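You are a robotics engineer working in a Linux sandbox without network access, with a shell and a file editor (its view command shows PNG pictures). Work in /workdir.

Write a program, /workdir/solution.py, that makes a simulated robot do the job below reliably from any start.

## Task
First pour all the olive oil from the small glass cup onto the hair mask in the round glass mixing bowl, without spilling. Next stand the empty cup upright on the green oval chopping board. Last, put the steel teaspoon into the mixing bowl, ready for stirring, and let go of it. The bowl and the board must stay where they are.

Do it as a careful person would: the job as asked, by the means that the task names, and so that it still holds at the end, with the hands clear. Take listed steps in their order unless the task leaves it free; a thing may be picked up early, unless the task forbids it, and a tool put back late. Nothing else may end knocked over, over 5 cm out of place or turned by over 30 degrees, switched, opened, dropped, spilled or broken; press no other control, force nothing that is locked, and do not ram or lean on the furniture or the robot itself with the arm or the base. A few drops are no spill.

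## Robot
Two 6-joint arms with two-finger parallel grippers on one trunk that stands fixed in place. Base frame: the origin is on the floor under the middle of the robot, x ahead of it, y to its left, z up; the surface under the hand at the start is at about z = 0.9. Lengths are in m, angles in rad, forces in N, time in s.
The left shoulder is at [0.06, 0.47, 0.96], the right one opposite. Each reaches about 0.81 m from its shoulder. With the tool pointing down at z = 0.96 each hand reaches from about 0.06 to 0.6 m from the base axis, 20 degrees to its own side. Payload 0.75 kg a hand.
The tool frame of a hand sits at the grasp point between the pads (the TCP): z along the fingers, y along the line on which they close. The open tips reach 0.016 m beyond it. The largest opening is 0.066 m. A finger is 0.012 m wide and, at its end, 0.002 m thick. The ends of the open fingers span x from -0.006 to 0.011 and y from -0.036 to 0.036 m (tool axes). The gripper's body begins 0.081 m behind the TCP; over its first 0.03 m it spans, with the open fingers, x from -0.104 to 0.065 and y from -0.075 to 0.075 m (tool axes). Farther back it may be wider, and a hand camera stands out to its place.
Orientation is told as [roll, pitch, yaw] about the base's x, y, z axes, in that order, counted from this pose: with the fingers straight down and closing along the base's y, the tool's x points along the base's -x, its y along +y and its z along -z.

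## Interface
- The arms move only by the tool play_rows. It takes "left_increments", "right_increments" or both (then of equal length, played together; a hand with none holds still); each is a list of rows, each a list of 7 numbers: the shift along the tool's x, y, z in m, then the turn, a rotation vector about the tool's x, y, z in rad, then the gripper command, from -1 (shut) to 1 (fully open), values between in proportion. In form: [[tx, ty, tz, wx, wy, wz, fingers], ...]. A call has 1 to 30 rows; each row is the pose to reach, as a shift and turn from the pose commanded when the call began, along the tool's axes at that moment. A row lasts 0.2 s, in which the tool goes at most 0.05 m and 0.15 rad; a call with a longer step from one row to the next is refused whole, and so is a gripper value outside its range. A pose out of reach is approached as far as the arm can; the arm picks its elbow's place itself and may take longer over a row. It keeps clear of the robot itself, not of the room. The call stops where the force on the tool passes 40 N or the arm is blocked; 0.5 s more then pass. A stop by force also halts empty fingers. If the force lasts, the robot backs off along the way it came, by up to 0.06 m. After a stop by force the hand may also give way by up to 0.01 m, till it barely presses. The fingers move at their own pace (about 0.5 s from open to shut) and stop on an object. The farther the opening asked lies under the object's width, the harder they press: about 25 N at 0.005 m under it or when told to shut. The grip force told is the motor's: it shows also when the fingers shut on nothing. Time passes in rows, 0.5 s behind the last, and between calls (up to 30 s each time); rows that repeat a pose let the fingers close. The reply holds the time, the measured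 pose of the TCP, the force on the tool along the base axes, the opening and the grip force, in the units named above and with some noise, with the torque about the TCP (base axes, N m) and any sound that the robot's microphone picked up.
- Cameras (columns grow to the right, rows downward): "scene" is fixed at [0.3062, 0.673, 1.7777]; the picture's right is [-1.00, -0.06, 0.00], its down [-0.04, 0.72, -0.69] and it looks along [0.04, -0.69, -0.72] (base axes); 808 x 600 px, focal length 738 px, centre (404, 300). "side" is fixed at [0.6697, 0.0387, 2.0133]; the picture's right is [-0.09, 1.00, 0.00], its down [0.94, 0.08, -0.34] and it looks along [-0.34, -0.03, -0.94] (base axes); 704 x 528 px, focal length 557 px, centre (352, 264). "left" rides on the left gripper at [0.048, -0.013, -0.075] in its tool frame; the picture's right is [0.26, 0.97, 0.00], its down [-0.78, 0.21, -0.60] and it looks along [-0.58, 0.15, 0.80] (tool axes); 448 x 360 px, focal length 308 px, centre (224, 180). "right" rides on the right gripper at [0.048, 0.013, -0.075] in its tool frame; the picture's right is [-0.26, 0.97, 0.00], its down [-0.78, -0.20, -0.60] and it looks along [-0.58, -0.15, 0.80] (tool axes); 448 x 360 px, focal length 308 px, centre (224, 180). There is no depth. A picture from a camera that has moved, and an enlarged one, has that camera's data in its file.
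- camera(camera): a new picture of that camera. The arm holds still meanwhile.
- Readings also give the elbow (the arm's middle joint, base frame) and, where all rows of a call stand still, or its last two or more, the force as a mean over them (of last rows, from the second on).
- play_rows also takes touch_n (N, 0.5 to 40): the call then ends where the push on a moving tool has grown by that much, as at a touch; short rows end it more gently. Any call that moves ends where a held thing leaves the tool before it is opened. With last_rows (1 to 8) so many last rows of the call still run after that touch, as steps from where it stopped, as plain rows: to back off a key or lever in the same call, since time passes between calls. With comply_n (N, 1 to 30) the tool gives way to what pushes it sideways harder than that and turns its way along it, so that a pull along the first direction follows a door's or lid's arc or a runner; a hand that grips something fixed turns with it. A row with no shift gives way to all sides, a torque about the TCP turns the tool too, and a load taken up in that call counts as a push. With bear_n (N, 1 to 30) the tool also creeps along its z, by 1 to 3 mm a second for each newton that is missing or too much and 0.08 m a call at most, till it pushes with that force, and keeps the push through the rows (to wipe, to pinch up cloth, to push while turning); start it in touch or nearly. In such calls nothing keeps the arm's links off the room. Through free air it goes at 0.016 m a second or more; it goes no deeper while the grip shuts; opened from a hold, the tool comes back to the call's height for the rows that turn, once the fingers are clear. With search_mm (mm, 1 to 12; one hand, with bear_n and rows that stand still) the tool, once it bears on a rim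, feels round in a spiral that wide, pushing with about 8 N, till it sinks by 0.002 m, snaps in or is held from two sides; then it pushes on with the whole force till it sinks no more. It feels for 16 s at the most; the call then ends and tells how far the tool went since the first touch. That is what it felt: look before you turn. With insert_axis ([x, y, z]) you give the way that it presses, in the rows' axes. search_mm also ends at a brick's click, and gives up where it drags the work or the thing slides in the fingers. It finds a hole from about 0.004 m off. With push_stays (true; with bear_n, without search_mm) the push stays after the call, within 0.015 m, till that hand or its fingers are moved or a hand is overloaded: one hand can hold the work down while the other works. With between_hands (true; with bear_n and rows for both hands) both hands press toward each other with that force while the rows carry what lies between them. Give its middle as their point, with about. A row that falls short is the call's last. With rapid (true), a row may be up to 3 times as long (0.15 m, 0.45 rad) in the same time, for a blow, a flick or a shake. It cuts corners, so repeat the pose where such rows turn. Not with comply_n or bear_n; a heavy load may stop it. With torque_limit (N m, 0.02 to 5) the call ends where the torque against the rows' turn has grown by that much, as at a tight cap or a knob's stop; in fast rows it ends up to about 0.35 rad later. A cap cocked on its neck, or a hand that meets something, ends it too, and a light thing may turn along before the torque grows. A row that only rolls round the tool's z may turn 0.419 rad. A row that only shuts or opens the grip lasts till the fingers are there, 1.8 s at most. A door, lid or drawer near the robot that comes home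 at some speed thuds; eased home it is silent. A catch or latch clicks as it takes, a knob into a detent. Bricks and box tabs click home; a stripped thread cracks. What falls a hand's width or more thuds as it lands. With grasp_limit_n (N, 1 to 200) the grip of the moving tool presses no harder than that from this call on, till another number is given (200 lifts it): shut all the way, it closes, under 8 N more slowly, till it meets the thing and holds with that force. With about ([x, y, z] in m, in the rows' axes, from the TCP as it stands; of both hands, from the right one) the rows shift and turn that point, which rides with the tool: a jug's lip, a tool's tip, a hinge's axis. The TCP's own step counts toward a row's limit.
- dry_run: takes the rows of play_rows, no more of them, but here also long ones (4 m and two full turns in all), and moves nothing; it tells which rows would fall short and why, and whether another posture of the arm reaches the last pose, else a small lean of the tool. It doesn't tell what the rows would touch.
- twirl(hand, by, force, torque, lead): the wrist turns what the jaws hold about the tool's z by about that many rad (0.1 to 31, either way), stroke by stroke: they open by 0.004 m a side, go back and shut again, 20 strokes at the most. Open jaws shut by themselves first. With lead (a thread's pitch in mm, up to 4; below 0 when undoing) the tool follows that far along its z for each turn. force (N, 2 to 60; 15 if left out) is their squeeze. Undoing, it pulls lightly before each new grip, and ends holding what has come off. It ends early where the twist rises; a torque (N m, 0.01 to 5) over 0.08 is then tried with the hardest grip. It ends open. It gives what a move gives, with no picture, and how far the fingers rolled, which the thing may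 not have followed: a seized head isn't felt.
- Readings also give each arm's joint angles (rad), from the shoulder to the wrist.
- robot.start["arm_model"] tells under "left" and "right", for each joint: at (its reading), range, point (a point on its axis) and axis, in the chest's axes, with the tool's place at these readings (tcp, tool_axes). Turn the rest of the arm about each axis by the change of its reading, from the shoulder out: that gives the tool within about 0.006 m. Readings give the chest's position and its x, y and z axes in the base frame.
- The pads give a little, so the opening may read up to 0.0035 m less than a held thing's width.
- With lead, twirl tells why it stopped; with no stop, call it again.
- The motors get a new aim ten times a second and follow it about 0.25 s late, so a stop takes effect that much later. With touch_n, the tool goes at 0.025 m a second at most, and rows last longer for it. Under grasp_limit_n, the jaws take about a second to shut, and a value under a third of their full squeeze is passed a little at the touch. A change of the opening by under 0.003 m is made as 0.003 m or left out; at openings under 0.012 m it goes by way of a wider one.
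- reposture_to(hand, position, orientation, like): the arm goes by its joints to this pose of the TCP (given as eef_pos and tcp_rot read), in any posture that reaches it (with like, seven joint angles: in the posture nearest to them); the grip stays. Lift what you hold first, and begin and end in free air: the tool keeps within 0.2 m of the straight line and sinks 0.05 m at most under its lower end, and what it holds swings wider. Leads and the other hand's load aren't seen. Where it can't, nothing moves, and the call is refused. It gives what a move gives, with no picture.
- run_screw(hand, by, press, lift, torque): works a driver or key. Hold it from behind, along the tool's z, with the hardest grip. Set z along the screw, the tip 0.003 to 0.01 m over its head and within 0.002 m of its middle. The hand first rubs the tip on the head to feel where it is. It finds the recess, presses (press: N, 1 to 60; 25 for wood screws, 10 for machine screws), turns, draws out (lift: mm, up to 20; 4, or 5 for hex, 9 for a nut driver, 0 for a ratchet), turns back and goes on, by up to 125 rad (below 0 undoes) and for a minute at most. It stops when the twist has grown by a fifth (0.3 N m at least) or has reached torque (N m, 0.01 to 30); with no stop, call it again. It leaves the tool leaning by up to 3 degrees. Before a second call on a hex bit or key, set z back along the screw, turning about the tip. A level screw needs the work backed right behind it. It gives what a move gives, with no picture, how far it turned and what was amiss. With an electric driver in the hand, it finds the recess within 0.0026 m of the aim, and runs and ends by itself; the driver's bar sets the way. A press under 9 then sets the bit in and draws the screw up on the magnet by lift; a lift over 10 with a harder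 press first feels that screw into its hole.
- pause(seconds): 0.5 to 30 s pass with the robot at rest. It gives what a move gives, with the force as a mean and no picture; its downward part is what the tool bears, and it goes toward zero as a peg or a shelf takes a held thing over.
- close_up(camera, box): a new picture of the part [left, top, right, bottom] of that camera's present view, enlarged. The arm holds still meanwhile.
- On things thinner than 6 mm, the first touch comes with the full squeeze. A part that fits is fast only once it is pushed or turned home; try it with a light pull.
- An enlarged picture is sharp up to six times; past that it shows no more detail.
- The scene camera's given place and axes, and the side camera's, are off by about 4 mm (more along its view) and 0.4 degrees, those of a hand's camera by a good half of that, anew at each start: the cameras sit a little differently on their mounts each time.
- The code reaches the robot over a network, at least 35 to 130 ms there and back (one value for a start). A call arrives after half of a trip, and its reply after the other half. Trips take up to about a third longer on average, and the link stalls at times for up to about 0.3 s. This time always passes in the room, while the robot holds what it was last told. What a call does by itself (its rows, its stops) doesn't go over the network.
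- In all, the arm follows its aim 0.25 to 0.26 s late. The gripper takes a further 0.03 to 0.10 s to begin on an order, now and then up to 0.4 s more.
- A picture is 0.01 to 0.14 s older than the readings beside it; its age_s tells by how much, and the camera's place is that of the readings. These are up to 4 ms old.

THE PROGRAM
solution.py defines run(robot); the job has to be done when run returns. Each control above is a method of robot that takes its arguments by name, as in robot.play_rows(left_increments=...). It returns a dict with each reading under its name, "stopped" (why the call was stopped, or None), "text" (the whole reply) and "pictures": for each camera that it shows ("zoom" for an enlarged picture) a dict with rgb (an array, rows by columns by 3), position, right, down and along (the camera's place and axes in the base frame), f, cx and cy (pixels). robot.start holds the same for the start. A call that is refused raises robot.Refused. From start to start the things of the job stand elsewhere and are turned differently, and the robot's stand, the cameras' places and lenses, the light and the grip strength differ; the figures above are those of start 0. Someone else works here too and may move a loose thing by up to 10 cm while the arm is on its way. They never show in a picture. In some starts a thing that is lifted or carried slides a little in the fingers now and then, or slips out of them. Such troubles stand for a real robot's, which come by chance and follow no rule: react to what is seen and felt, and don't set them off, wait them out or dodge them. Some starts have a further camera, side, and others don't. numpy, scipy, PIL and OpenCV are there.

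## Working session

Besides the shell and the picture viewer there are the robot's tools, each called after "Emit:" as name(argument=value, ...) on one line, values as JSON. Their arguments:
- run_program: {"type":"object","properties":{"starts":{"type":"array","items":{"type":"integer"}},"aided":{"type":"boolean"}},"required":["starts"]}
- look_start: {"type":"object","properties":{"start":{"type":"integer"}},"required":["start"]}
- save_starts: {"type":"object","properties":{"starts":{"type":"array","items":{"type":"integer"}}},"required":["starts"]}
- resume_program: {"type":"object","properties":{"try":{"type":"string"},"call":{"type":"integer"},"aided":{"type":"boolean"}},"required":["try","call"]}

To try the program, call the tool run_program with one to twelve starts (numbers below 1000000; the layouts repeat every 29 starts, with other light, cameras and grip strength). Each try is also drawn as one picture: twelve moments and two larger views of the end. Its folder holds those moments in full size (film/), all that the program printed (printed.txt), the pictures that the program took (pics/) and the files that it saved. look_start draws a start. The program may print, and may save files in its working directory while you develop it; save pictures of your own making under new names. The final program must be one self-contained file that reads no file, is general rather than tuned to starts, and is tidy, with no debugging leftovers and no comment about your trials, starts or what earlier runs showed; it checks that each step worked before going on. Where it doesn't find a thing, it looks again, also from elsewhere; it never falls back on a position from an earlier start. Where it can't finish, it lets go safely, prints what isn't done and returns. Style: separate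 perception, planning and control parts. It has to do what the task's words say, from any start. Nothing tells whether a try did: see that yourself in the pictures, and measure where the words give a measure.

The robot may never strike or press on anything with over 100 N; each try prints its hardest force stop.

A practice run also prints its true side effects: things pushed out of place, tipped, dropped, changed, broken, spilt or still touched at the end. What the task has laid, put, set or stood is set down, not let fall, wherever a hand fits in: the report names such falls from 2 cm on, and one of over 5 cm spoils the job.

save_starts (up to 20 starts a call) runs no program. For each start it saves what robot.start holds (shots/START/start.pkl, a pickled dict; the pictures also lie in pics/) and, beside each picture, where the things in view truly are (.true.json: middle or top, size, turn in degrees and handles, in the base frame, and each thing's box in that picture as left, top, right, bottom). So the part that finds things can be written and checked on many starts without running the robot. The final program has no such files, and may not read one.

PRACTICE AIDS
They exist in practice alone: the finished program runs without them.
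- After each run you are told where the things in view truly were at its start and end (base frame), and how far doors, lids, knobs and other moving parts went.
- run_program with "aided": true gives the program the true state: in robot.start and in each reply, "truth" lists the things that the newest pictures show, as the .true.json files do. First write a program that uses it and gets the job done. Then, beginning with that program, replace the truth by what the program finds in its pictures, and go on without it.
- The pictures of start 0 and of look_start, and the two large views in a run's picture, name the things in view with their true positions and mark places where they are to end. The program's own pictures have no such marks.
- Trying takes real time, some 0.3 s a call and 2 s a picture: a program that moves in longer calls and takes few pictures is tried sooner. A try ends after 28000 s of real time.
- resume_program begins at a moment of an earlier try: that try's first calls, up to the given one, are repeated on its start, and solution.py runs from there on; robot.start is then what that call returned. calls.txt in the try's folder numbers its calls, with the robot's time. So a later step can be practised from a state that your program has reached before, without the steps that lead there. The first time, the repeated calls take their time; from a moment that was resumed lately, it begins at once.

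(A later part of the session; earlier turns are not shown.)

Emit:
run_program(starts=[112,113,120,121,122,123,124,125], aided=true)

```text
start 112: the program ran to its end; ended at 168 s after 111 calls; force stops 0; side effects: none; picture: runs/029_start112/film.png
truly, at the start (base frame, m): small glass cup middle [0.515, 0.108, 0.925], turned 5.0 degrees; glass mixing bowl middle [0.45, -0.068, 0.936], turned 168.0 degrees; green chopping board top [0.535, 0.29, 0.905], turned 0.0 degrees; teaspoon middle [0.56, -0.285, 0.907], turned -91.0 degrees; probe thermometer middle [0.575, -0.59, 0.907], turned -90.0 degrees; oval chopping board middle [0.52, 0.288, 0.902], turned 0.0 degrees; piece of avocado middle [0.621, 0.566, 0.917], turned -150.0 degrees; piece of avocado middle [0.615, 0.613, 0.915], turned -70.0 degrees; inner ring knob middle [0.671, -0.394, 0.958], turned to 0.0 degrees (shut 0.0, open 150.0); side plate middle [0.65, 0.59, 0.91], turned -90.0 degrees; piece of avocado middle [0.655, 0.595, 0.917], turned -15.0 degrees; piece of avocado middle [0.672, 0.555, 0.917], turned 60.0 degrees
truly, at the end (base frame, m): small glass cup middle [0.524, 0.282, 0.93], turned 19.0 degrees; glass mixing bowl middle [0.45, -0.068, 0.936], turned 168.0 degrees; green chopping board top [0.535, 0.29, 0.905], turned 0.0 degrees; teaspoon middle [0.478, -0.039, 0.948], turned -137.0 degrees; probe thermometer middle [0.575, -0.59, 0.907], turned -90.0 degrees; oval chopping board middle [0.52, 0.288, 0.902], turned 0.0 degrees; piece of avocado middle [0.621, 0.566, 0.917], turned -150.0 degrees; piece of avocado middle [0.615, 0.613, 0.915], turned -70.0 degrees; inner ring knob middle [0.671, -0.394, 0.958], turned to 0.0 degrees (shut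 0.0, open 150.0); side plate middle [0.65, 0.59, 0.91], turned -90.0 degrees; piece of avocado middle [0.655, 0.595, 0.917], turned -15.0 degrees; outer ring knob middle [0.641, -0.692, 0.958], turned to 0.0 degrees (shut 0.0, open 150.0)
truly, parts that move: inner ring knob turns from 0 (shut) to 150 (open) degrees: 0 at the start, 0 to 0 on the way, 0 at the end; blender speed dial turns from 0 (shut) to 100 (open) degrees: 0 at the start, 0 to 0 on the way, 0 at the end; blender drive coupling turns from 0 (shut) to 360 (open) degrees: -0 at the start, -0 to -0 on the way, -0 at the end; outer ring knob turns from 0 (shut) to 150 (open) degrees: 0 at the start, 0 to 0 on the way, 0 at the end
Done: the oil is poured, the cup stands on the board, the teaspoon is in the bowl.

start 113: the program ran to its end; ended at 181 s after 118 calls; force stops 0; side effects: none; picture: runs/029_start113/film.png
truly, at the start (base frame, m): small glass cup middle [0.514, 0.112, 0.925], turned -9.0 degrees; glass mixing bowl middle [0.47, -0.05, 0.936], turned -90.0 degrees; green chopping board top [0.485, 0.29, 0.905], turned 0.0 degrees; teaspoon middle [0.296, -0.179, 0.907], turned 153.0 degrees; probe thermometer middle [0.525, -0.59, 0.907], turned -90.0 degrees; oval chopping board middle [0.47, 0.288, 0.902], turned 0.0 degrees; piece of avocado middle [0.571, 0.566, 0.917], turned -150.0 degrees; piece of avocado middle [0.565, 0.613, 0.915], turned -70.0 degrees; inner ring knob middle [0.621, -0.394, 0.958], turned to 0.0 degrees (shut 0.0, open 150.0); side plate middle [0.6, 0.59, 0.91], turned -90.0 degrees; piece of avocado middle [0.605, 0.595, 0.917], turned -15.0 degrees; piece of avocado middle [0.622, 0.555, 0.917], turned 60.0 degrees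; outer ring knob middle [0.591, -0.692, 0.958], turned to 0.0 degrees (shut 0.0, open 150.0); piece of avocado middle [0.614, 0.633, 0.919], turned 140.0 degrees; piece of avocado middle [0.646, 0.585, 0.917], turned -80.0 degrees
truly, at the end (base frame, m): small glass cup middle [0.474, 0.29, 0.93], turned 0.0 degrees; glass mixing bowl middle [0.47, -0.05, 0.936], turned -90.0 degrees; green chopping board top [0.485, 0.29, 0.905], turned 0.0 degrees; teaspoon middle [0.489, -0.02, 0.946], turned -136.0 degrees; probe thermometer middle [0.525, -0.59, 0.907], turned -90.0 degrees; oval chopping board middle [0.47, 0.288, 0.902], turned 0.0 degrees; inner ring knob middle [0.621, -0.394, 0.958], turned to 0.0 degrees (shut 0.0, open 150.0); side plate middle [0.6, 0.59, 0.91], turned -90.0 degrees; outer ring knob middle [0.591, -0.692, 0.958], turned to 0.0 degrees (shut 0.0, open 150.0)
truly, parts that move: inner ring knob turns from 0 (shut) to 150 (open) degrees: 0 at the start, 0 to 0 on the way, 0 at the end; outer ring knob turns from 0 (shut) to 150 (open) degrees: 0 at the start, 0 to 0 on the way, 0 at the end; blender speed dial turns from 0 (shut) to 100 (open) degrees: 0 at the start, 0 to 0 on the way, 0 at the end; right cupboard door turns from 0 (shut) to 108 (open) degrees: 0 at the start, 0 to 0 on the way, 0 at the end
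trouble at 79 the spoon is not where it was expected
Done: the oil is poured, the cup stands on the board, the teaspoon is in the bowl.

start 120: the program ran to its end; ended at 590 s after 425 calls; force stops 0; side effects: spilled 44 ml or g; bowl was pushed out of place; something was spilt; picture: runs/029_start120/film.png
truly, at the start (base frame, m): small glass cup middle [0.45, 0.145, 0.925], turned -4.0 degrees; glass mixing bowl middle [0.47, 0.0, 0.936], turned -90.0 degrees; green chopping board top [0.485, 0.34, 0.905], turned 0.0 degrees; teaspoon middle [0.43, -0.282, 0.907], turned 15.0 degrees; oval chopping board middle [0.47, 0.338, 0.902], turned 0.0 degrees; probe thermometer middle [0.525, -0.54, 0.907], turned -90.0 degrees; piece of avocado middle [0.571, 0.616, 0.917], turned -150.0 degrees; outer ring knob middle [0.591, -0.642, 0.958], turned to 0.0 degrees (shut 0.0, open 150.0); inner ring knob middle [0.621, -0.344, 0.958], turned to 0.0 degrees (shut 0.0, open 150.0); piece of avocado middle [0.565, 0.663, 0.915], turned -70.0 degrees; piece of avocado middle [0.622, 0.605, 0.917], turned 60.0 degrees; side plate middle [0.6, 0.64, 0.91], turned -90.0 degrees; piece of avocado middle [0.605, 0.645, 0.917], turned -15.0 degrees
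truly, at the end (base frame, m): small glass cup middle [0.474, 0.321, 0.93], turned 10.0 degrees; glass mixing bowl middle [0.564, 0.093, 0.941], turned -112.0 degrees; green chopping board top [0.485, 0.34, 0.905], turned 0.0 degrees; teaspoon middle [0.509, 0.055, 0.908], turned 63.0 degrees; oval chopping board middle [0.47, 0.338, 0.902], turned 0.0 degrees; probe thermometer middle [0.526, -0.54, 0.907], turned -94.0 degrees; outer ring knob middle [0.591, -0.642, 0.958], turned to 0.0 degrees (shut 0.0, open 150.0); piece of avocado middle [0.571, 0.616, 0.917], turned -150.0 degrees; inner ring knob middle [0.621, -0.344, 0.958], turned to 0.0 degrees (shut 0.0, open 150.0); piece of avocado middle [0.622, 0.605, 0.917], turned 60.0 degrees; side plate middle [0.6, 0.64, 0.91], turned -90.0 degrees
truly, parts that move: outer ring knob turns from 0 (shut) to 150 (open) degrees: 0 at the start, 0 to 0 on the way, 0 at the end; inner ring knob turns from 0 (shut) to 150 (open) degrees: 0 at the start, 0 to 0 on the way, 0 at the end; blender speed dial turns from 0 (shut) to 100 (open) degrees: 0 at the start, 0 to 0 on the way, 0 at the end; blender drive coupling turns from 0 (shut) to 360 (open) degrees: -0 at the start, -0 to -0 on the way, -0 at the end
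trouble at 100 the spoon slipped out of the fingers
trouble at 162 the spoon lay too close to other things
trouble at 197 the spoon slipped out of the fingers
trouble at 255 the spoon does not lie in the fingers as it should
trouble at 275 the spoon is not where it was expected
trouble at 331 the spoon does not show in the bowl
trouble at 383 the fingers did not close on the spoon as they should
trouble at 421 the fingers did not close on the spoon as they should
Not done (the fingers did not close on the spoon as they should): put the teaspoon into the bowl

start 121: the program ran to its end; ended at 193 s after 138 calls; force stops 0; side effects: none; picture: runs/029_start121/film.png
truly, at the start (base frame, m): small glass cup middle [0.43, 0.095, 0.925], turned 104.0 degrees; glass mixing bowl middle [0.446, -0.093, 0.936], turned 86.0 degrees; green chopping board top [0.485, 0.29, 0.905], turned 0.0 degrees; teaspoon middle [0.393, -0.262, 0.907], turned -144.0 degrees; probe thermometer middle [0.525, -0.59, 0.907], turned -90.0 degrees; oval chopping board middle [0.47, 0.288, 0.902], turned 0.0 degrees; piece of avocado middle [0.571, 0.566, 0.917], turned -150.0 degrees; inner ring knob middle [0.621, -0.394, 0.958], turned to 0.0 degrees (shut 0.0, open 150.0); piece of avocado middle [0.565, 0.613, 0.915], turned -70.0 degrees; side plate middle [0.6, 0.59, 0.91], turned -90.0 degrees; piece of avocado middle [0.605, 0.595, 0.917], turned -15.0 degrees; piece of avocado middle [0.622, 0.555, 0.917], turned 60.0 degrees; outer ring knob middle [0.591, -0.692, 0.958], turned to 0.0 degrees (shut 0.0, open 150.0); piece of avocado middle [0.614, 0.633, 0.919], turned 140.0 degrees; piece of avocado middle [0.646, 0.585, 0.917], turned -80.0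 degrees
truly, at the end (base frame, m): small glass cup middle [0.467, 0.277, 0.93], turned 110.0 degrees; glass mixing bowl middle [0.446, -0.093, 0.936], turned 86.0 degrees; green chopping board top [0.485, 0.29, 0.905], turned 0.0 degrees; teaspoon middle [0.467, -0.057, 0.947], turned -143.0 degrees; probe thermometer middle [0.525, -0.59, 0.907], turned -90.0 degrees; oval chopping board middle [0.47, 0.288, 0.902], turned 0.0 degrees; piece of avocado middle [0.571, 0.566, 0.917], turned -150.0 degrees; inner ring knob middle [0.621, -0.394, 0.958], turned to 0.0 degrees (shut 0.0, open 150.0); piece of avocado middle [0.565, 0.613, 0.915], turned -70.0 degrees; side plate middle [0.6, 0.59, 0.91], turned -90.0 degrees; piece of avocado middle [0.605, 0.595, 0.917], turned -15.0 degrees; piece of avocado middle [0.622, 0.555, 0.917], turned 60.0 degrees; outer ring knob middle [0.591, -0.692, 0.958], turned to 0.0 degrees (shut 0.0, open 150.0); piece of avocado middle [0.614, 0.633, 0.919], turned 140.0 degrees; piece of avocado middle [0.646, 0.585, 0.917], turned -80.0 degrees
truly, parts that move: inner ring knob turns from 0 (shut) to 150 (open) degrees: 0 at the start, 0 to 0 on the way, 0 at the end; outer ring knob turns from 0 (shut) to 150 (open) degrees: 0 at the start, 0 to 0 on the way, 0 at the end
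trouble at 92 the fingers did not close on the spoon as they should
Done: the oil is poured, the cup stands on the board, the teaspoon is in the bowl.

start 122: the program ran to its end; ended at 189 s after 128 calls; force stops 0; side effects: none; picture: runs/029_start122/film.png
truly, at the start (base frame, m): small glass cup middle [0.46, 0.139, 0.925], turned 87.0 degrees; glass mixing bowl middle [0.47, 0.0, 0.936], turned -90.0 degrees; green chopping board top [0.485, 0.34, 0.905], turned 0.0 degrees; teaspoon middle [0.308, -0.113, 0.907], turned -120.0 degrees; oval chopping board middle [0.47, 0.338, 0.902], turned 0.0 degrees; probe thermometer middle [0.525, -0.54, 0.907], turned -90.0 degrees; piece of avocado middle [0.571, 0.616, 0.917], turned -150.0 degrees; outer ring knob middle [0.591, -0.642, 0.958], turned to 0.0 degrees (shut 0.0, open 150.0); inner ring knob middle [0.621, -0.344, 0.958], turned to 0.0 degrees (shut 0.0, open 150.0); piece of avocado middle [0.565, 0.663, 0.915], turned -70.0 degrees; piece of avocado middle [0.622, 0.605, 0.917], turned 60.0 degrees; side plate middle [0.6, 0.64, 0.91], turned -90.0 degrees; piece of avocado middle [0.605, 0.645, 0.917], turned -15.0 degrees
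truly, at the end (base frame, m): small glass cup middle [0.467, 0.35, 0.93], turned 123.0 degrees; glass mixing bowl middle [0.47, 0.0, 0.936], turned -90.0 degrees; green chopping board top [0.485, 0.34, 0.905], turned 0.0 degrees; teaspoon middle [0.496, 0.032, 0.948], turned -134.0 degrees; probe thermometer middle [0.525, -0.54, 0.907], turned -90.0 degrees; oval chopping board middle [0.47, 0.338, 0.902], turned 0.0 degrees; outer ring knob middle [0.591, -0.642, 0.958], turned to 0.0 degrees (shut 0.0, open 150.0); piece of avocado middle [0.571, 0.616, 0.917], turned -150.0 degrees; inner ring knob middle [0.621, -0.344, 0.958], turned to 0.0 degrees (shut 0.0, open 150.0); piece of avocado middle [0.565, 0.663, 0.915], turned -70.0 degrees; piece of avocado middle [0.622, 0.605, 0.917], turned 60.0 degrees; side plate middle [0.6, 0.64, 0.91], turned -90.0 degrees; piece of avocado middle [0.605, 0.645, 0.917], turned -15.0 degrees
truly, parts that move: outer ring knob turns from 0 (shut) to 150 (open) degrees: 0 at the start, 0 to 0 on the way, 0 at the end; inner ring knob turns from 0 (shut) to 150 (open) degrees: 0 at the start, 0 to 0 on the way, 0 at the end; blender speed dial turns from 0 (shut) to 100 (open) degrees: 0 at the start, 0 to 0 on the way, 0 at the end; blender drive coupling turns from 0 (shut) to 360 (open) degrees: -0 at the start, -0 to -0 on the way, -0 at the end; right cupboard door turns from 0 (shut) to 108 (open) degrees: 0 at the start, 0 to 0 on the way, 0 at the end
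trouble at 83 the spoon is not where it was expected
Done: the oil is poured, the cup stands on the board, the teaspoon is in the bowl.

start 123: the program ran to its end; ended at 169 s after 110 calls; force stops 0; side effects: none; picture: runs/029_start123/film.png
truly, at the start (base frame, m): small glass cup middle [0.438, 0.147, 0.925], turned -92.0 degrees; glass mixing bowl middle [0.47, 0.0, 0.936], turned -90.0 degrees; green chopping board top [0.485, 0.34, 0.905], turned 0.0 degrees; teaspoon middle [0.39, -0.15, 0.907], turned -21.0 degrees; probe thermometer middle [0.525, -0.54, 0.907], turned -90.0 degrees; oval chopping board middle [0.47, 0.338, 0.902], turned 0.0 degrees; outer ring knob middle [0.591, -0.642, 0.958], turned to 0.0 degrees (shut 0.0, open 150.0); inner ring knob middle [0.621, -0.344, 0.958], turned to 0.0 degrees (shut 0.0, open 150.0)
truly, at the end (base frame, m): small glass cup middle [0.471, 0.345, 0.93], turned -62.0 degrees; glass mixing bowl middle [0.47, 0.0, 0.936], turned -90.0 degrees; green chopping board top [0.485, 0.34, 0.905], turned 0.0 degrees; teaspoon middle [0.48, 0.03, 0.945], turned -123.0 degrees; probe thermometer middle [0.525, -0.54, 0.907], turned -90.0 degrees; oval chopping board middle [0.47, 0.338, 0.902], turned 0.0 degrees; outer ring knob middle [0.591, -0.642, 0.958], turned to 0.0 degrees (shut 0.0, open 150.0); piece of avocado middle [0.571, 0.616, 0.917], turned -150.0 degrees; inner ring knob middle [0.621, -0.344, 0.958], turned to 0.0 degrees (shut 0.0, open 150.0); piece of avocado middle [0.565, 0.663, 0.915], turned -70.0 degrees; piece of avocado middle [0.622, 0.605, 0.917], turned 60.0 degrees; side plate middle [0.6, 0.64, 0.91], turned -90.0 degrees; piece of avocado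 middle [0.605, 0.645, 0.917], turned -15.0 degrees
truly, parts that move: outer ring knob turns from 0 (shut) to 150 (open) degrees: 0 at the start, 0 to 0 on the way, 0 at the end; inner ring knob turns from 0 (shut) to 150 (open) degrees: 0 at the start, 0 to 0 on the way, 0 at the end; blender speed dial turns from 0 (shut) to 100 (open) degrees: 0 at the start, 0 to 0 on the way, 0 at the end
Done: the oil is poured, the cup stands on the board, the teaspoon is in the bowl.

start 124: the program ran to its end; ended at 346 s after 249 calls; force stops 0; side effects: none; picture: runs/029_start124/film.png
truly, at the start (base frame, m): small glass cup middle [0.515, 0.102, 0.925], turned 10.0 degrees; glass mixing bowl middle [0.52, -0.05, 0.936], turned -90.0 degrees; green chopping board top [0.535, 0.29, 0.905], turned 0.0 degrees; teaspoon middle [0.431, -0.293, 0.907], turned -129.0 degrees; probe thermometer middle [0.575, -0.59, 0.907], turned -90.0 degrees; oval chopping board middle [0.52, 0.288, 0.902], turned 0.0 degrees; piece of avocado middle [0.621, 0.566, 0.917], turned -150.0 degrees; piece of avocado middle [0.615, 0.613, 0.915], turned -70.0 degrees; inner ring knob middle [0.671, -0.394, 0.958], turned to 0.0 degrees (shut 0.0, open 150.0); side plate middle [0.65, 0.59, 0.91], turned -90.0 degrees; piece of avocado middle [0.655, 0.595, 0.917], turned -15.0 degrees
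truly, at the end (base frame, m): small glass cup middle [0.525, 0.286, 0.93], turned 29.0 degrees; glass mixing bowl middle [0.52, -0.05, 0.936], turned -90.0 degrees; green chopping board top [0.535, 0.29, 0.905], turned 0.0 degrees; teaspoon middle [0.556, -0.024, 0.949], turned -139.0 degrees; probe thermometer middle [0.575, -0.59, 0.907], turned -90.0 degrees; oval chopping board middle [0.52, 0.288, 0.902], turned 0.0 degrees; inner ring knob middle [0.671, -0.394, 0.958], turned to 0.0 degrees (shut 0.0, open 150.0)
truly, parts that move: inner ring knob turns from 0 (shut) to 150 (open) degrees: 0 at the start, 0 to 0 on the way, 0 at the end; blender speed dial turns from 0 (shut) to 100 (open) degrees: 0 at the start, 0 to 0 on the way, 0 at the end
trouble at 99 no free way to put the spoon in
trouble at 104 no free way to put the spoon in
trouble at 171 a pose was out of reach
trouble at 177 no free way to put the spoon in
trouble at 181 no free way to put the spoon in
Done: the oil is poured, the cup stands on the board, the teaspoon is in the bowl.

start 125: the program ran to its end; ended at 174 s after 114 calls; force stops 0; side effects: none; picture: runs/029_start125/film.png
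truly, at the start (base frame, m): small glass cup middle [0.488, 0.11, 0.925], turned 21.0 degrees; glass mixing bowl middle [0.476, -0.039, 0.936], turned 90.0 degrees; green chopping board top [0.535, 0.29, 0.905], turned 0.0 degrees; teaspoon middle [0.533, -0.318, 0.907], turned -162.0 degrees; probe thermometer middle [0.575, -0.59, 0.907], turned -90.0 degrees; oval chopping board middle [0.52, 0.288, 0.902], turned 0.0 degrees; piece of avocado middle [0.621, 0.566, 0.917], turned -150.0 degrees; piece of avocado middle [0.615, 0.613, 0.915], turned -70.0 degrees; inner ring knob middle [0.671, -0.394, 0.958], turned to 0.0 degrees (shut 0.0, open 150.0); side plate middle [0.65, 0.59, 0.91], turned -90.0 degrees; piece of avocado middle [0.655, 0.595, 0.917], turned -15.0 degrees; piece of avocado middle [0.672, 0.555, 0.917], turned 60.0 degrees
truly, at the end (base frame, m): small glass cup middle [0.526, 0.281, 0.93], turned 57.0 degrees; glass mixing bowl middle [0.476, -0.039, 0.936], turned 90.0 degrees; green chopping board top [0.535, 0.29, 0.905], turned 0.0 degrees; teaspoon middle [0.5, -0.009, 0.947], turned -135.0 degrees; probe thermometer middle [0.575, -0.59, 0.907], turned -90.0 degrees; oval chopping board middle [0.52, 0.288, 0.902], turned 0.0 degrees; piece of avocado middle [0.621, 0.566, 0.917], turned -150.0 degrees; piece of avocado middle [0.615, 0.613, 0.915], turned -70.0 degrees; inner ring knob middle [0.671, -0.394, 0.958], turned to 0.0 degrees (shut 0.0, open 150.0); side plate middle [0.65, 0.59, 0.91], turned -90.0 degrees; piece of avocado middle [0.655, 0.595, 0.917], turned -15.0 degrees
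truly, parts that move: inner ring knob turns from 0 (shut) to 150 (open) degrees: 0 at the start, 0 to 0 on the way, 0 at the end; blender speed dial turns from 0 (shut) to 100 (open) degrees: 0 at the start, 0 to 0 on the way, 0 at the end; blender drive coupling turns from 0 (shut) to 360 (open) degrees: -0 at the start, -0 to -0 on the way, -0 at the end
Done: the oil is poured, the cup stands on the board, the teaspoon is in the bowl.
```

```bash
cd /workdir; ls runs | tail -30; wc -l src/*.py; cat src/a_geometry.py
```

```text
022_start108
023_start104
023_start106
023_start107
023_start108
024_start101
024_start102
024_start103
024_start106
025_start106
026_start106
027_start106
028_start110
028_start111
028_start112
028_start113
028_start114
028_start115
028_start116
028_start117
028_start118
028_start119
029_start112
029_start113
029_start120
029_start121
029_start122
029_start123
029_start124
029_start125
  102 src/a_geometry.py
  343 src/b_perception.py
  301 src/c_planning.py
  131 src/d_control.py
  318 src/e_task.py
 1195 total
"""Pour the oil from the cup into the bowl, stand the cup on the board, put the teaspoon into the bowl.

The fixed cameras tell roughly where things are. The arms' readings are too inexact to act on that,
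so each hand then finds its target with its own camera and looks again from close by.
The left hand takes the cup by its rim; the right hand takes the spoon by its handle.
"""
from collections import namedtuple
from itertools import product

import cv2
import numpy as np
from scipy.spatial.transform import Rotation

# ======================================================================================
# Geometry. A pose is a 4 x 4 matrix; a thing's origin is the middle of its foot.
# ======================================================================================

UP = np.array([0.0, 0.0, 1.0])
DOWN_AXES = np.diag([-1.0, 1.0, -1.0])

TABLE_Z = 0.9
CUP_HEIGHT, CUP_RIM, CUP_FOOT, CUP_FLARE = 0.051, 0.0381, 0.026, 0.11
BOWL_HEIGHT, BOWL_RIM, BOWL_FLOOR = 0.071, 0.0818, 0.005
MASK_LEVEL, MASK_RADIUS = 0.035, 0.0655
BOARD_HEIGHT, BOARD_AXES = 0.005, (0.1715, 0.124)
# The spoon's edge as it lies on the counter, from the handle's end to the tip.
SPOON_X = [-0.070, -0.067, -0.058, -0.040, -0.020, 0.0, 0.018, 0.024, 0.028, 0.035, 0.045, 0.055, 0.064, 0.070]
SPOON_Y = [0.0015, 0.004, 0.0045, 0.004, 0.0033, 0.0026, 0.0021, 0.003, 0.009, 0.0132, 0.0145, 0.013, 0.009, 0.002]
SPOON_Z = [0.0025, 0.002, 0.0012, 0.003, 0.0068, 0.0105, 0.013, 0.012, 0.011, 0.0105, 0.0105, 0.0105, 0.0105, 0.0105]


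def unit(v):
    return np.asarray(v, float) / np.linalg.norm(v)


def heading(angle):
    return np.array([np.cos(angle), np.sin(angle), 0.0])


def bearing(v):
    return np.arctan2(v[1], v[0])


def turn(vector):
    return Rotation.from_rotvec(vector).as_matrix()


def turn_vector(R):
    return Rotation.from_matrix(R).as_rotvec()


def pose(R, position):
    T = np.eye(4)
    T[:3, :3], T[:3, 3] = R, position
    return T


def pinned(R, point, place):
    """The pose with the axes R that puts its own point at the place."""
    return pose(R, place - R @ point)


def shifted(T, shift):
    return pose(T[:3, :3], T[:3, 3] + shift)


def inverse(T):
    return np.linalg.inv(T)


def apply(T, points):
    return np.asarray(points) @ T[:3, :3].T + T[:3, 3]


def blend(A, B, s):
    R = turn(s * turn_vector(B[:3, :3] @ A[:3, :3].T)) @ A[:3, :3]
    return pose(R, A[:3, 3] + s * (B[:3, 3] - A[:3, 3]))


def distance(A, B):
    return np.linalg.norm(A[:3, 3] - B[:3, 3])


def angle(A, B):
    return np.linalg.norm(turn_vector(A[:3, :3].T @ B[:3, :3]))


def upright(T, height=0.0, yaw=None):
    """The pose set level about its point at this height."""
    yaw = bearing(T[:3, 0]) if yaw is None else yaw
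    return pinned(turn(yaw * UP), height * UP, apply(T, height * UP))


def on_counter(T):
    return pose(upright(T)[:3, :3], [*T[:2, 3], TABLE_Z])


def circle(radius, z, n):
    a = np.arange(n) * 2 * np.pi / n
    return np.column_stack([radius * np.cos(a), radius * np.sin(a), np.full(n, z)])
```

```bash
cd /workdir; cat src/b_perception.py
```

```text
# ======================================================================================
# Perception: colours propose where a thing is, its outline confirms and measures it.
# ======================================================================================

WORK_LOW, WORK_HIGH = (0.15, -0.7), (0.85, 0.65)
# How far off a first guess may be, in x, y, z and about x, y, z.
FIXED_SPREAD = (0.005, 0.005, 0.002, 0.005, 0.005, 0.05)
HAND_SPREAD = (0.01, 0.01, 0.01, 0.04, 0.04, 0.06)

# A close look counts if this share of the outline is in view, and the fit has this score
# after a toll for each metre that it strays from the guess.
Check = namedtuple("Check", "spread seen score toll", defaults=(0.125, 0))
CUP_AHEAD = Check((0.01, 0.01, 0.01, 0.02, 0.02, 0.001), 0.35)
CUP_BELOW = Check((0.005, 0.005, 0.004, 0.02, 0.02, 0.001), 0.4, 0.13, 5)
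CUP_ASTRIDE = Check(CUP_BELOW.spread, 0.35)
SPOON_AHEAD = Check((0.012, 0.012, 0.002, 0.03, 0.03, 0.06), 0.55, 0.09)
SPOON_BELOW = Check((0.007, 0.007, 0.002, 0.03, 0.03, 0.05), 0.47, 0.09)
CUP_AS_GRIPPED = Check((0.003, 0.002, 0.003, 0.01, 0.01, 0.01), 0.25, 0.16)
HELD = {"cup": Check((0.005, 0.002, 0.004, 0.02, 0.3, 0.02), 0.25, 0.14),
        "spoon": Check((0.005, 0.001, 0.002, 0.03, 0.15, 0.03), 0.15)}


def ramp(x, low, high):
    return np.clip((x - low) / (high - low), 0, 1)


def blur(image, sigma):
    return cv2.GaussianBlur(image, (0, 0), sigma)


def disc(radius):
    n = 2 * int(radius) + 1
    return cv2.getStructuringElement(cv2.MORPH_ELLIPSE, (n, n))


class View:
    """One picture with its camera; colours are given relative to the counter's own."""

    def __init__(self, picture, white=None):
        self.origin = np.array(picture["position"], float)
        self.axes = Rotation.from_matrix(np.array([picture[k] for k in ("right", "down", "along")]).T).as_matrix()
        self.f, self.middle = picture["f"], np.array([picture["cx"] - 0.5, picture["cy"] - 0.5])
        self.rgb = np.asarray(picture["rgb"], np.float32)
        self.rgb = self.rgb / (self._counter_colour() if white is None else white)

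    def project(self, points):
        d = (np.asarray(points) - self.origin) @ self.axes
        return self.middle + self.f * d[..., :2] / np.maximum(d[..., 2:], 1e-3)

    def colours(self, points):
        uv = self.project(points).astype(np.float32)
        return cv2.remap(self.rgb, uv[..., 0], uv[..., 1], cv2.INTER_LINEAR)

    def plan(self, low, high, z, step):
        """The colours seen on a level grid, and the grid's points."""
        xs, ys = np.arange(low[0], high[0], step), np.arange(low[1], high[1], step)
        points = np.stack(np.broadcast_arrays(xs[:, None], ys[None, :], z), -1)
        return self.colours(points), points

    def facing(self, point, half, step):
        """The same picture as from a camera aimed at the point, with step metres a pixel there."""
        along = unit(point - self.origin)
        right = unit(np.cross(self.axes[:, 1], along))
        down = np.cross(along, right)
        n = int(half / step)
        span = np.arange(-n, n + 1) * step
        rgb = self.colours(point + span[None, :, None] * right + span[:, None, None] * down)
        return View({"position": self.origin, "right": right, "down": down, "along": along, "rgb": rgb,
                     "f": np.linalg.norm(point - self.origin) / step, "cx": n + 0.5, "cy": n + 0.5}, np.float32(1))

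    def _counter_colour(self):
        px = self.plan(WORK_LOW, WORK_HIGH, TABLE_Z, 0.004)[0].reshape(-1, 3)
        px = px[(px.min(1) > 0.68 * px.max(1)) & (px.min(1) > 50)]
        if len(px) < 50:
            return np.float32(max(np.percentile(self.rgb, 75), 50))
        return np.median(px[px.sum(1) >= np.percentile(px.sum(1), 30)], axis=0)


def hidden(rgb, size):
    """Where the picture ends or shows something large and dark, as the robot is."""
    dark = cv2.morphologyEx((rgb.max(-1) < 0.42).astype(np.uint8), cv2.MORPH_OPEN, disc(size))
    return cv2.dilate(dark | (rgb.max(-1) == 0).astype(np.uint8), disc(3)) > 0


def hues(rgb):
    green = np.maximum(rgb[..., 1], 1e-3)
    return rgb[..., 0] / green, rgb[..., 2] / green


def mask_colour(rgb):
    """The mask's pale yellow, or the glare on it."""
    red, blue = hues(rgb)
    yellow = ramp(blue, 0.9, 0.78) * ramp(red, 0.88, 0.95)
    return np.maximum(yellow, 0.65 * ramp(rgb[..., 1], 1.12, 1.25))


def oil_colour(rgb):
    red, blue = hues(rgb)
    deep = np.maximum(ramp(blue, 0.5, 0.4), 0.8 * ramp(rgb[..., 1], 0.9, 0.8))
    return ramp(blue, 0.85, 0.7) * ramp(red, 0.86, 0.93) * deep


def board_colour(rgb):
    red, blue = hues(rgb)
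    return ramp(red, 0.93, 0.87) * ramp(blue, 0.92, 0.82)


def steel_colour(rgb):
    """What stands out from bare counter as a thin, dark or glittering thing."""
    grey = np.clip(rgb.mean(-1) * 160, 0, 255).astype(np.uint8)
    ground = cv2.medianBlur(grey, 45).astype(np.float32) + 1
    rough = cv2.morphologyEx(grey, cv2.MORPH_GRADIENT, disc(1)) / ground
    bare = ramp(ground, 70, 100) * ramp(blur(np.abs(np.minimum(hues(rgb)[1], 2) - 1), 6), 0.22, 0.12)
    return np.maximum(ramp(np.abs(grey / ground - 1), 0.06, 0.25), ramp(rough, 0.12, 0.35)) * bare


def ring(radius, z, n, eye=None, half_width=0.0):
    """Edge points and tangents of a circle, or of both sides of a round bead as the eye sees it."""
    points, tangents = circle(radius, z, n), np.cross(UP, circle(1, 0, n))
    if eye is None:
        return points, tangents
    side = np.cross(tangents, points - eye)
    side *= half_width / np.linalg.norm(side, axis=1, keepdims=True)
    return np.vstack([points + side, points - side]), np.vstack([tangents, tangents])


def cup_outline(eye):
    return ring(CUP_RIM, CUP_HEIGHT - 0.0012, 48, eye, 0.0012)


def near_rim_outline(eye):
    """The part of a held cup's rim that the inner finger does not hide."""
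    points, tangents = ring(CUP_RIM + 0.001, CUP_HEIGHT - 0.0007, 144, eye, 0.0007)
    shown = points @ heading(bearing(eye) - 0.8) > CUP_RIM * np.cos(1.2)
    return points[shown], tangents[shown]


def bowl_outline(eye):
    parts = ring(BOWL_RIM, BOWL_HEIGHT - 0.002, 48, eye, 0.002), ring(MASK_RADIUS, MASK_LEVEL, 64)
    return tuple(np.vstack(part) for part in zip(*parts))


def spoon_outline(eye):
    side = np.column_stack([SPOON_X, SPOON_Y, SPOON_Z])
    loop = np.vstack([side, side[::-1] * [1, -1, 1], side[:1]])
    way = np.concatenate([[0], np.cumsum(np.linalg.norm(np.diff(loop, axis=0), axis=1))])

    def at(s):
        return np.column_stack([np.interp(s % way[-1], way, loop[:, k]) for k in range(3)])

    s = np.linspace(0, way[-1], 110, endpoint=False)
    return at(s), (at(s + 0.001) - at(s - 0.001)) / 0.002


def oval(a, b):
    return lambda x, y: np.hypot(x / a, y / b) < 1


def spoon_shape(x, y):
    return (np.abs(x) < SPOON_X[-1]) & (np.abs(y) < np.interp(x, SPOON_X, SPOON_Y) + 0.001)


# A thing shows as a patch of a colour and shape at a level over the counter, searched for on a grid,
# and as an outline, fitted with step metres a pixel. A sighting counts if it has the least merit
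# and lies within reach of the place, if any, at which the thing is expected.
Patch = namedtuple("Patch", "colour shape radius level border yaws grid")
Kind = namedtuple("Kind", "name patch outline step least reach", defaults=(None, None, 0.06, 0.15))
CUP = Kind("cup", Patch(oil_colour, oval(0.028, 0.028), 0.04, 0.014, (0.006, 0.02), 1, 0.003), cup_outline, 0.0007)
BOWL = Kind("bowl", Patch(mask_colour, oval(0.064, 0.064), 0.085, MASK_LEVEL, (0.006, 0.02), 1, 0.004),
            bowl_outline, 0.0012)
SPOON = Kind("spoon", Patch(steel_colour, spoon_shape, 0.072, 0.007, (0.005, 0.018), 72, 0.0015),
             spoon_outline, 0.0007, 0.105)
BOARD = Kind("board", Patch(board_colour, oval(*BOARD_AXES), 0.172, BOARD_HEIGHT, (0.005, 0.04), 24, 0.005))
JUG = Kind("jug", Patch(mask_colour, oval(0.052, 0.052), 0.065, 0.068, (0.008, 0.02), 1, 0.004))
HELD_CUP = Kind("cup", None, near_rim_outline, 0.0005)
EMPTY_CUP = CUP._replace(patch=None, least=0.085, reach=0.07)
SPOON_BEHIND_GLASS = SPOON._replace(least=0.07, reach=0.025)
FAINT = {CUP: EMPTY_CUP, SPOON: SPOON_BEHIND_GLASS}


def candidates(view, patch, near=None, reach=None, count=3):
    """The places on the counter whose colours are most like the patch, as (likeness, pose)."""
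    low, high = (WORK_LOW, WORK_HIGH) if near is None else (near[:2, 3] - reach, near[:2, 3] + reach)
    margin = patch.radius + patch.border[1]
    rgb, points = view.plan(np.subtract(low, margin), np.add(high, margin), TABLE_Z + patch.level, patch.grid)
    colour = np.where(hidden(rgb, 0.012 / patch.grid), 0.3, patch.colour(rgb)).astype(np.float32)
    n = int(margin / patch.grid)
    x, y = np.mgrid[-n:n + 1, -n:n + 1] * patch.grid
    yaws, scores = np.arange(patch.yaws) * 2 * np.pi / patch.yaws, []
    for a in yaws:
        body = patch.shape(np.cos(a) * x + np.sin(a) * y, np.cos(a) * y - np.sin(a) * x)
        away = cv2.distanceTransform((~body).astype(np.uint8), cv2.DIST_L2, 5) * patch.grid
        around = (away > patch.border[0]) & (away < patch.border[1])
        stencil = (body / body.sum() - around / around.sum()).astype(np.float32)
        scores.append(cv2.matchTemplate(colour, stencil, cv2.TM_CCORR))
    score, yaw, points = np.max(scores, 0), yaws[np.argmax(scores, 0)], points[n:-n, n:-n]
    found = []
    for _ in range(count):
        i = np.unravel_index(score.argmax(), score.shape)
        found.append((float(score[i]), pose(turn(yaw[i] * UP), [*points[i][:2], TABLE_Z])))
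        score[np.linalg.norm(points - points[i], axis=-1) < patch.radius] = -1
    return found


def edge_maps(rgb, unseen, directions=8):
    """For each direction, how sharply the picture changes along it."""
    smooth = blur(np.sqrt(rgb), 0.8)
    gx, gy = cv2.Sobel(smooth, -1, 1, 0) / 8, cv2.Sobel(smooth, -1, 0, 1) / 8
    maps = []
    for a in np.arange(directions) * np.pi / directions:
        c, s = np.float32(np.cos(a)), np.float32(np.sin(a))
        edge = np.maximum(np.abs(c * gx + s * gy) - 0.7 * np.abs(c * gy - s * gx), 0).max(-1)
        maps.append(np.where(unseen, 0, edge / (edge + 0.012)).astype(np.float32))
    return maps


Fit = namedtuple("Fit", "pose score seen stray")


def fit_outline(view, kind, guess, spread, pivot=None):
    """The pose near the guess in which the thing's outline lies best on the picture's edges.

    The spread counts along and about the pivot's axes; by default these are the base's, at the outline's middle."""
    points, tangents = kind.outline(apply(inverse(guess), view.origin))
    points, tangents = apply(guess, points), tangents @ guess[:3, :3].T
    spread, middle = np.asarray(spread, float), points.mean(0)
    pivot = pose(np.eye(3), middle) if pivot is None else pivot
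    arms = apply(inverse(pivot), points)
    half = 1.25 * np.linalg.norm(points - middle, axis=1).max() + 3 * spread[:3].max()
    patch = view.facing(middle, half, kind.step)
    unseen = hidden(patch.rgb, 7)
    maps = edge_maps(patch.rgb, unseen)
    size, start = len(unseen), patch.project(points)
    normals = (patch.project(points + 1e-4 * tangents) - start) @ [[0, 1], [-1, 0]]
    normals /= np.linalg.norm(normals, axis=1, keepdims=True)
    rows = np.float32(size * (np.round(np.arctan2(normals[:, 1], normals[:, 0]) / np.pi * len(maps)) % len(maps)))

    def pixels(changes):
        moved = apply(pivot, changes[:, None, :3] + arms @ turn(changes[:, 3:]).transpose(0, 2, 1))
        return np.clip(patch.project(moved), 0, size - 1).astype(np.float32)

    def match(changes, stack):
        uv = pixels(changes)
        return cv2.remap(stack, uv[..., 0], uv[..., 1] + rows, cv2.INTER_LINEAR).mean(1)

    def merit(changes, stack):
        return match(changes, stack) - 0.0015 * ((changes / spread) ** 2).sum(1)

    jacobian = ((pixels(np.eye(6) * 1e-3) - start) * normals).sum(-1) / 1e-3
    random = np.random.default_rng(0)
    x = random.normal(size=(8000, 6)) * spread
    for sigma, keep in ((3.0, 80), (1.5, 40), (0.7, 15)):
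        toll = 0.06 / (sigma + 0.3)
        stack = np.vstack([np.where(unseen, 0, blur(m, sigma) - blur(m, sigma + 4) - toll) for m in maps])
        shape = np.linalg.inv(jacobian @ jacobian.T / len(points) / sigma ** 2 + np.diag(2 / spread ** 2))
        x = x[np.argsort(-merit(x, stack))[:keep]]
        for scale in (1.0, 1.0, 0.7, 0.7, 0.5, 0.4, 0.3, 0.2):
            tries = x[:, None] + scale * random.normal(size=(keep, 24, 6)) @ np.linalg.cholesky(shape).T
            tries[:, 0] = x
            x = tries[np.arange(keep), merit(tries.reshape(-1, 6), stack).reshape(keep, -1).argmax(1)]
    best = x[merit(x, stack).argmax()]
    u, v = np.round(pixels(best[None])[0]).astype(int).T
    seen = 1 - unseen[v, u].mean()
    score = (match(best[None], stack)[0] + toll * seen) / max(seen, 0.25)
    place = pivot @ pose(turn(best[3:]), best[:3]) @ inverse(pivot) @ guess
    return Fit(place, float(score), seen, np.linalg.norm(best[:3]))


def confirm(view, kind, guess, check, pivot=None):
    """The thing's pose if the picture shows it close to the guess, else None."""
    fit = fit_outline(view, kind, guess, check.spread, pivot)
    return fit.pose if fit.seen > check.seen and fit.score - check.toll * fit.stray > check.score else None


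Sighting = namedtuple("Sighting", "merit pose")


def find(view, kind, spread, near=None):
    """The best supported sighting of the thing, or None. Clear glass is found only near a given place."""
    if kind.patch:
        guesses = [guess for guess in candidates(view, kind.patch, near, kind.reach) if guess[0] > 0.25]
    else:
        offsets = np.linspace(-kind.reach, kind.reach, 5)
        guesses = [(0.5, shifted(near, [x, y, 0])) for x, y in product(offsets, offsets)]
        spread = (0.015, 0.015, *spread[2:])
    sightings = []
    for likeness, place in guesses:
        fit = fit_outline(view, kind, place, spread) if kind.outline else Fit(place, 1, 1, 0)
        merit = likeness * fit.score * min(fit.seen / 0.7, 1)
        if fit.score > 0.12 and merit > kind.least:
            sightings.append(Sighting(merit, fit.pose))
    return max(sightings, key=lambda s: s.merit, default=None)


def shows_handle(view, bowl):
    """Whether an unbroken thin line runs from the mask out over its edge, as the handle of a spoon in it does."""
    half, step = 0.11, 0.001
    middle = apply(fit_outline(view, BOWL, bowl, HAND_SPREAD).pose, MASK_LEVEL * UP)
    rgb = view.plan(middle - half, middle + half, middle[2], step)[0]
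    image = np.clip(blur(rgb, 0.7) * 160, 0, 255).astype(np.uint8)
    thin = cv2.dilate(cv2.absdiff(image, cv2.medianBlur(image, 21)).max(-1), disc(1)) / 160 * ~hidden(rgb, 8)
    at, slant, s = np.meshgrid(np.radians(range(360)), np.radians(range(-30, 31, 3)), np.linspace(-0.02, 0.035, 45))
    x, y = (np.round((half + MASK_RADIUS * f(at) + s * f(at + slant)) / step).astype(int) for f in (np.cos, np.sin))
    return np.percentile(thin[x, y], 8, axis=-1).max() > 0.15


def steps_across(view, frame, xs, ys, zs):
    """How the brightness changes along lines in the frame's y direction, one line for each x and z."""
    points = np.stack(np.broadcast_arrays(xs[:, None], ys[None, :], zs[:, None]), -1)
    return np.gradient(np.sqrt(view.colours(apply(frame, points))).mean(-1), axis=1)


def fingers_middle(view, tool, width):
    """Where, on the tool's y axis, the picture shows the middle between the dark fingers."""
    xs, ys, zs = np.full(12, -0.005), np.arange(-0.007, 0.007, 0.0001), np.linspace(-0.01, 0.008, 12)
    edges = [-side * steps_across(view, tool, xs, ys + side * width / 2, zs).mean(0) for side in (-1, 1)]
    return np.mean([ys[edge.argmax()] for edge in edges])


def handle_middle(view, spoon, x):
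    """The middle of the handle at this x of the spoon, or None. Its glints tell it from its smooth shadow."""
    xs, ys = np.linspace(x - 0.016, x + 0.02, 30), np.arange(-0.01, 0.01, 0.0002)
    glints = (steps_across(view, spoon, xs, ys, np.interp(xs, SPOON_X, SPOON_Z)) ** 2).mean(0)
    glints = np.convolve(glints, np.ones(33), "same")
    if glints.max() < 0.008:
        return None
    return apply(spoon, [x, ys[glints > 0.9 * glints.max()].mean(), np.interp(x, SPOON_X, SPOON_Z)])


def find_jug(views, others):
    """The tall blender jug, which holds the same yellow as the other things given, or None."""
    found = [Sighting(*c) for view in views for c in candidates(view, JUG.patch, count=4)]
    found = [s for s in found if s.merit > 0.35 and all(distance(s.pose, other) > 0.13 for other in others)]
    return max(found, key=lambda s: s.merit).pose if found else None


def oil_share(view, cup):
    """How much of the cup's floor shows the colour of oil."""
    rgb = view.colours(apply(cup, np.array([circle(r, 0.006, 24) for r in (0.005, 0.01, 0.015, 0.02)])))
    shown = rgb.max(-1) > 0
    return float(oil_colour(rgb)[shown].sum() / max(shown.sum(), 1))
```

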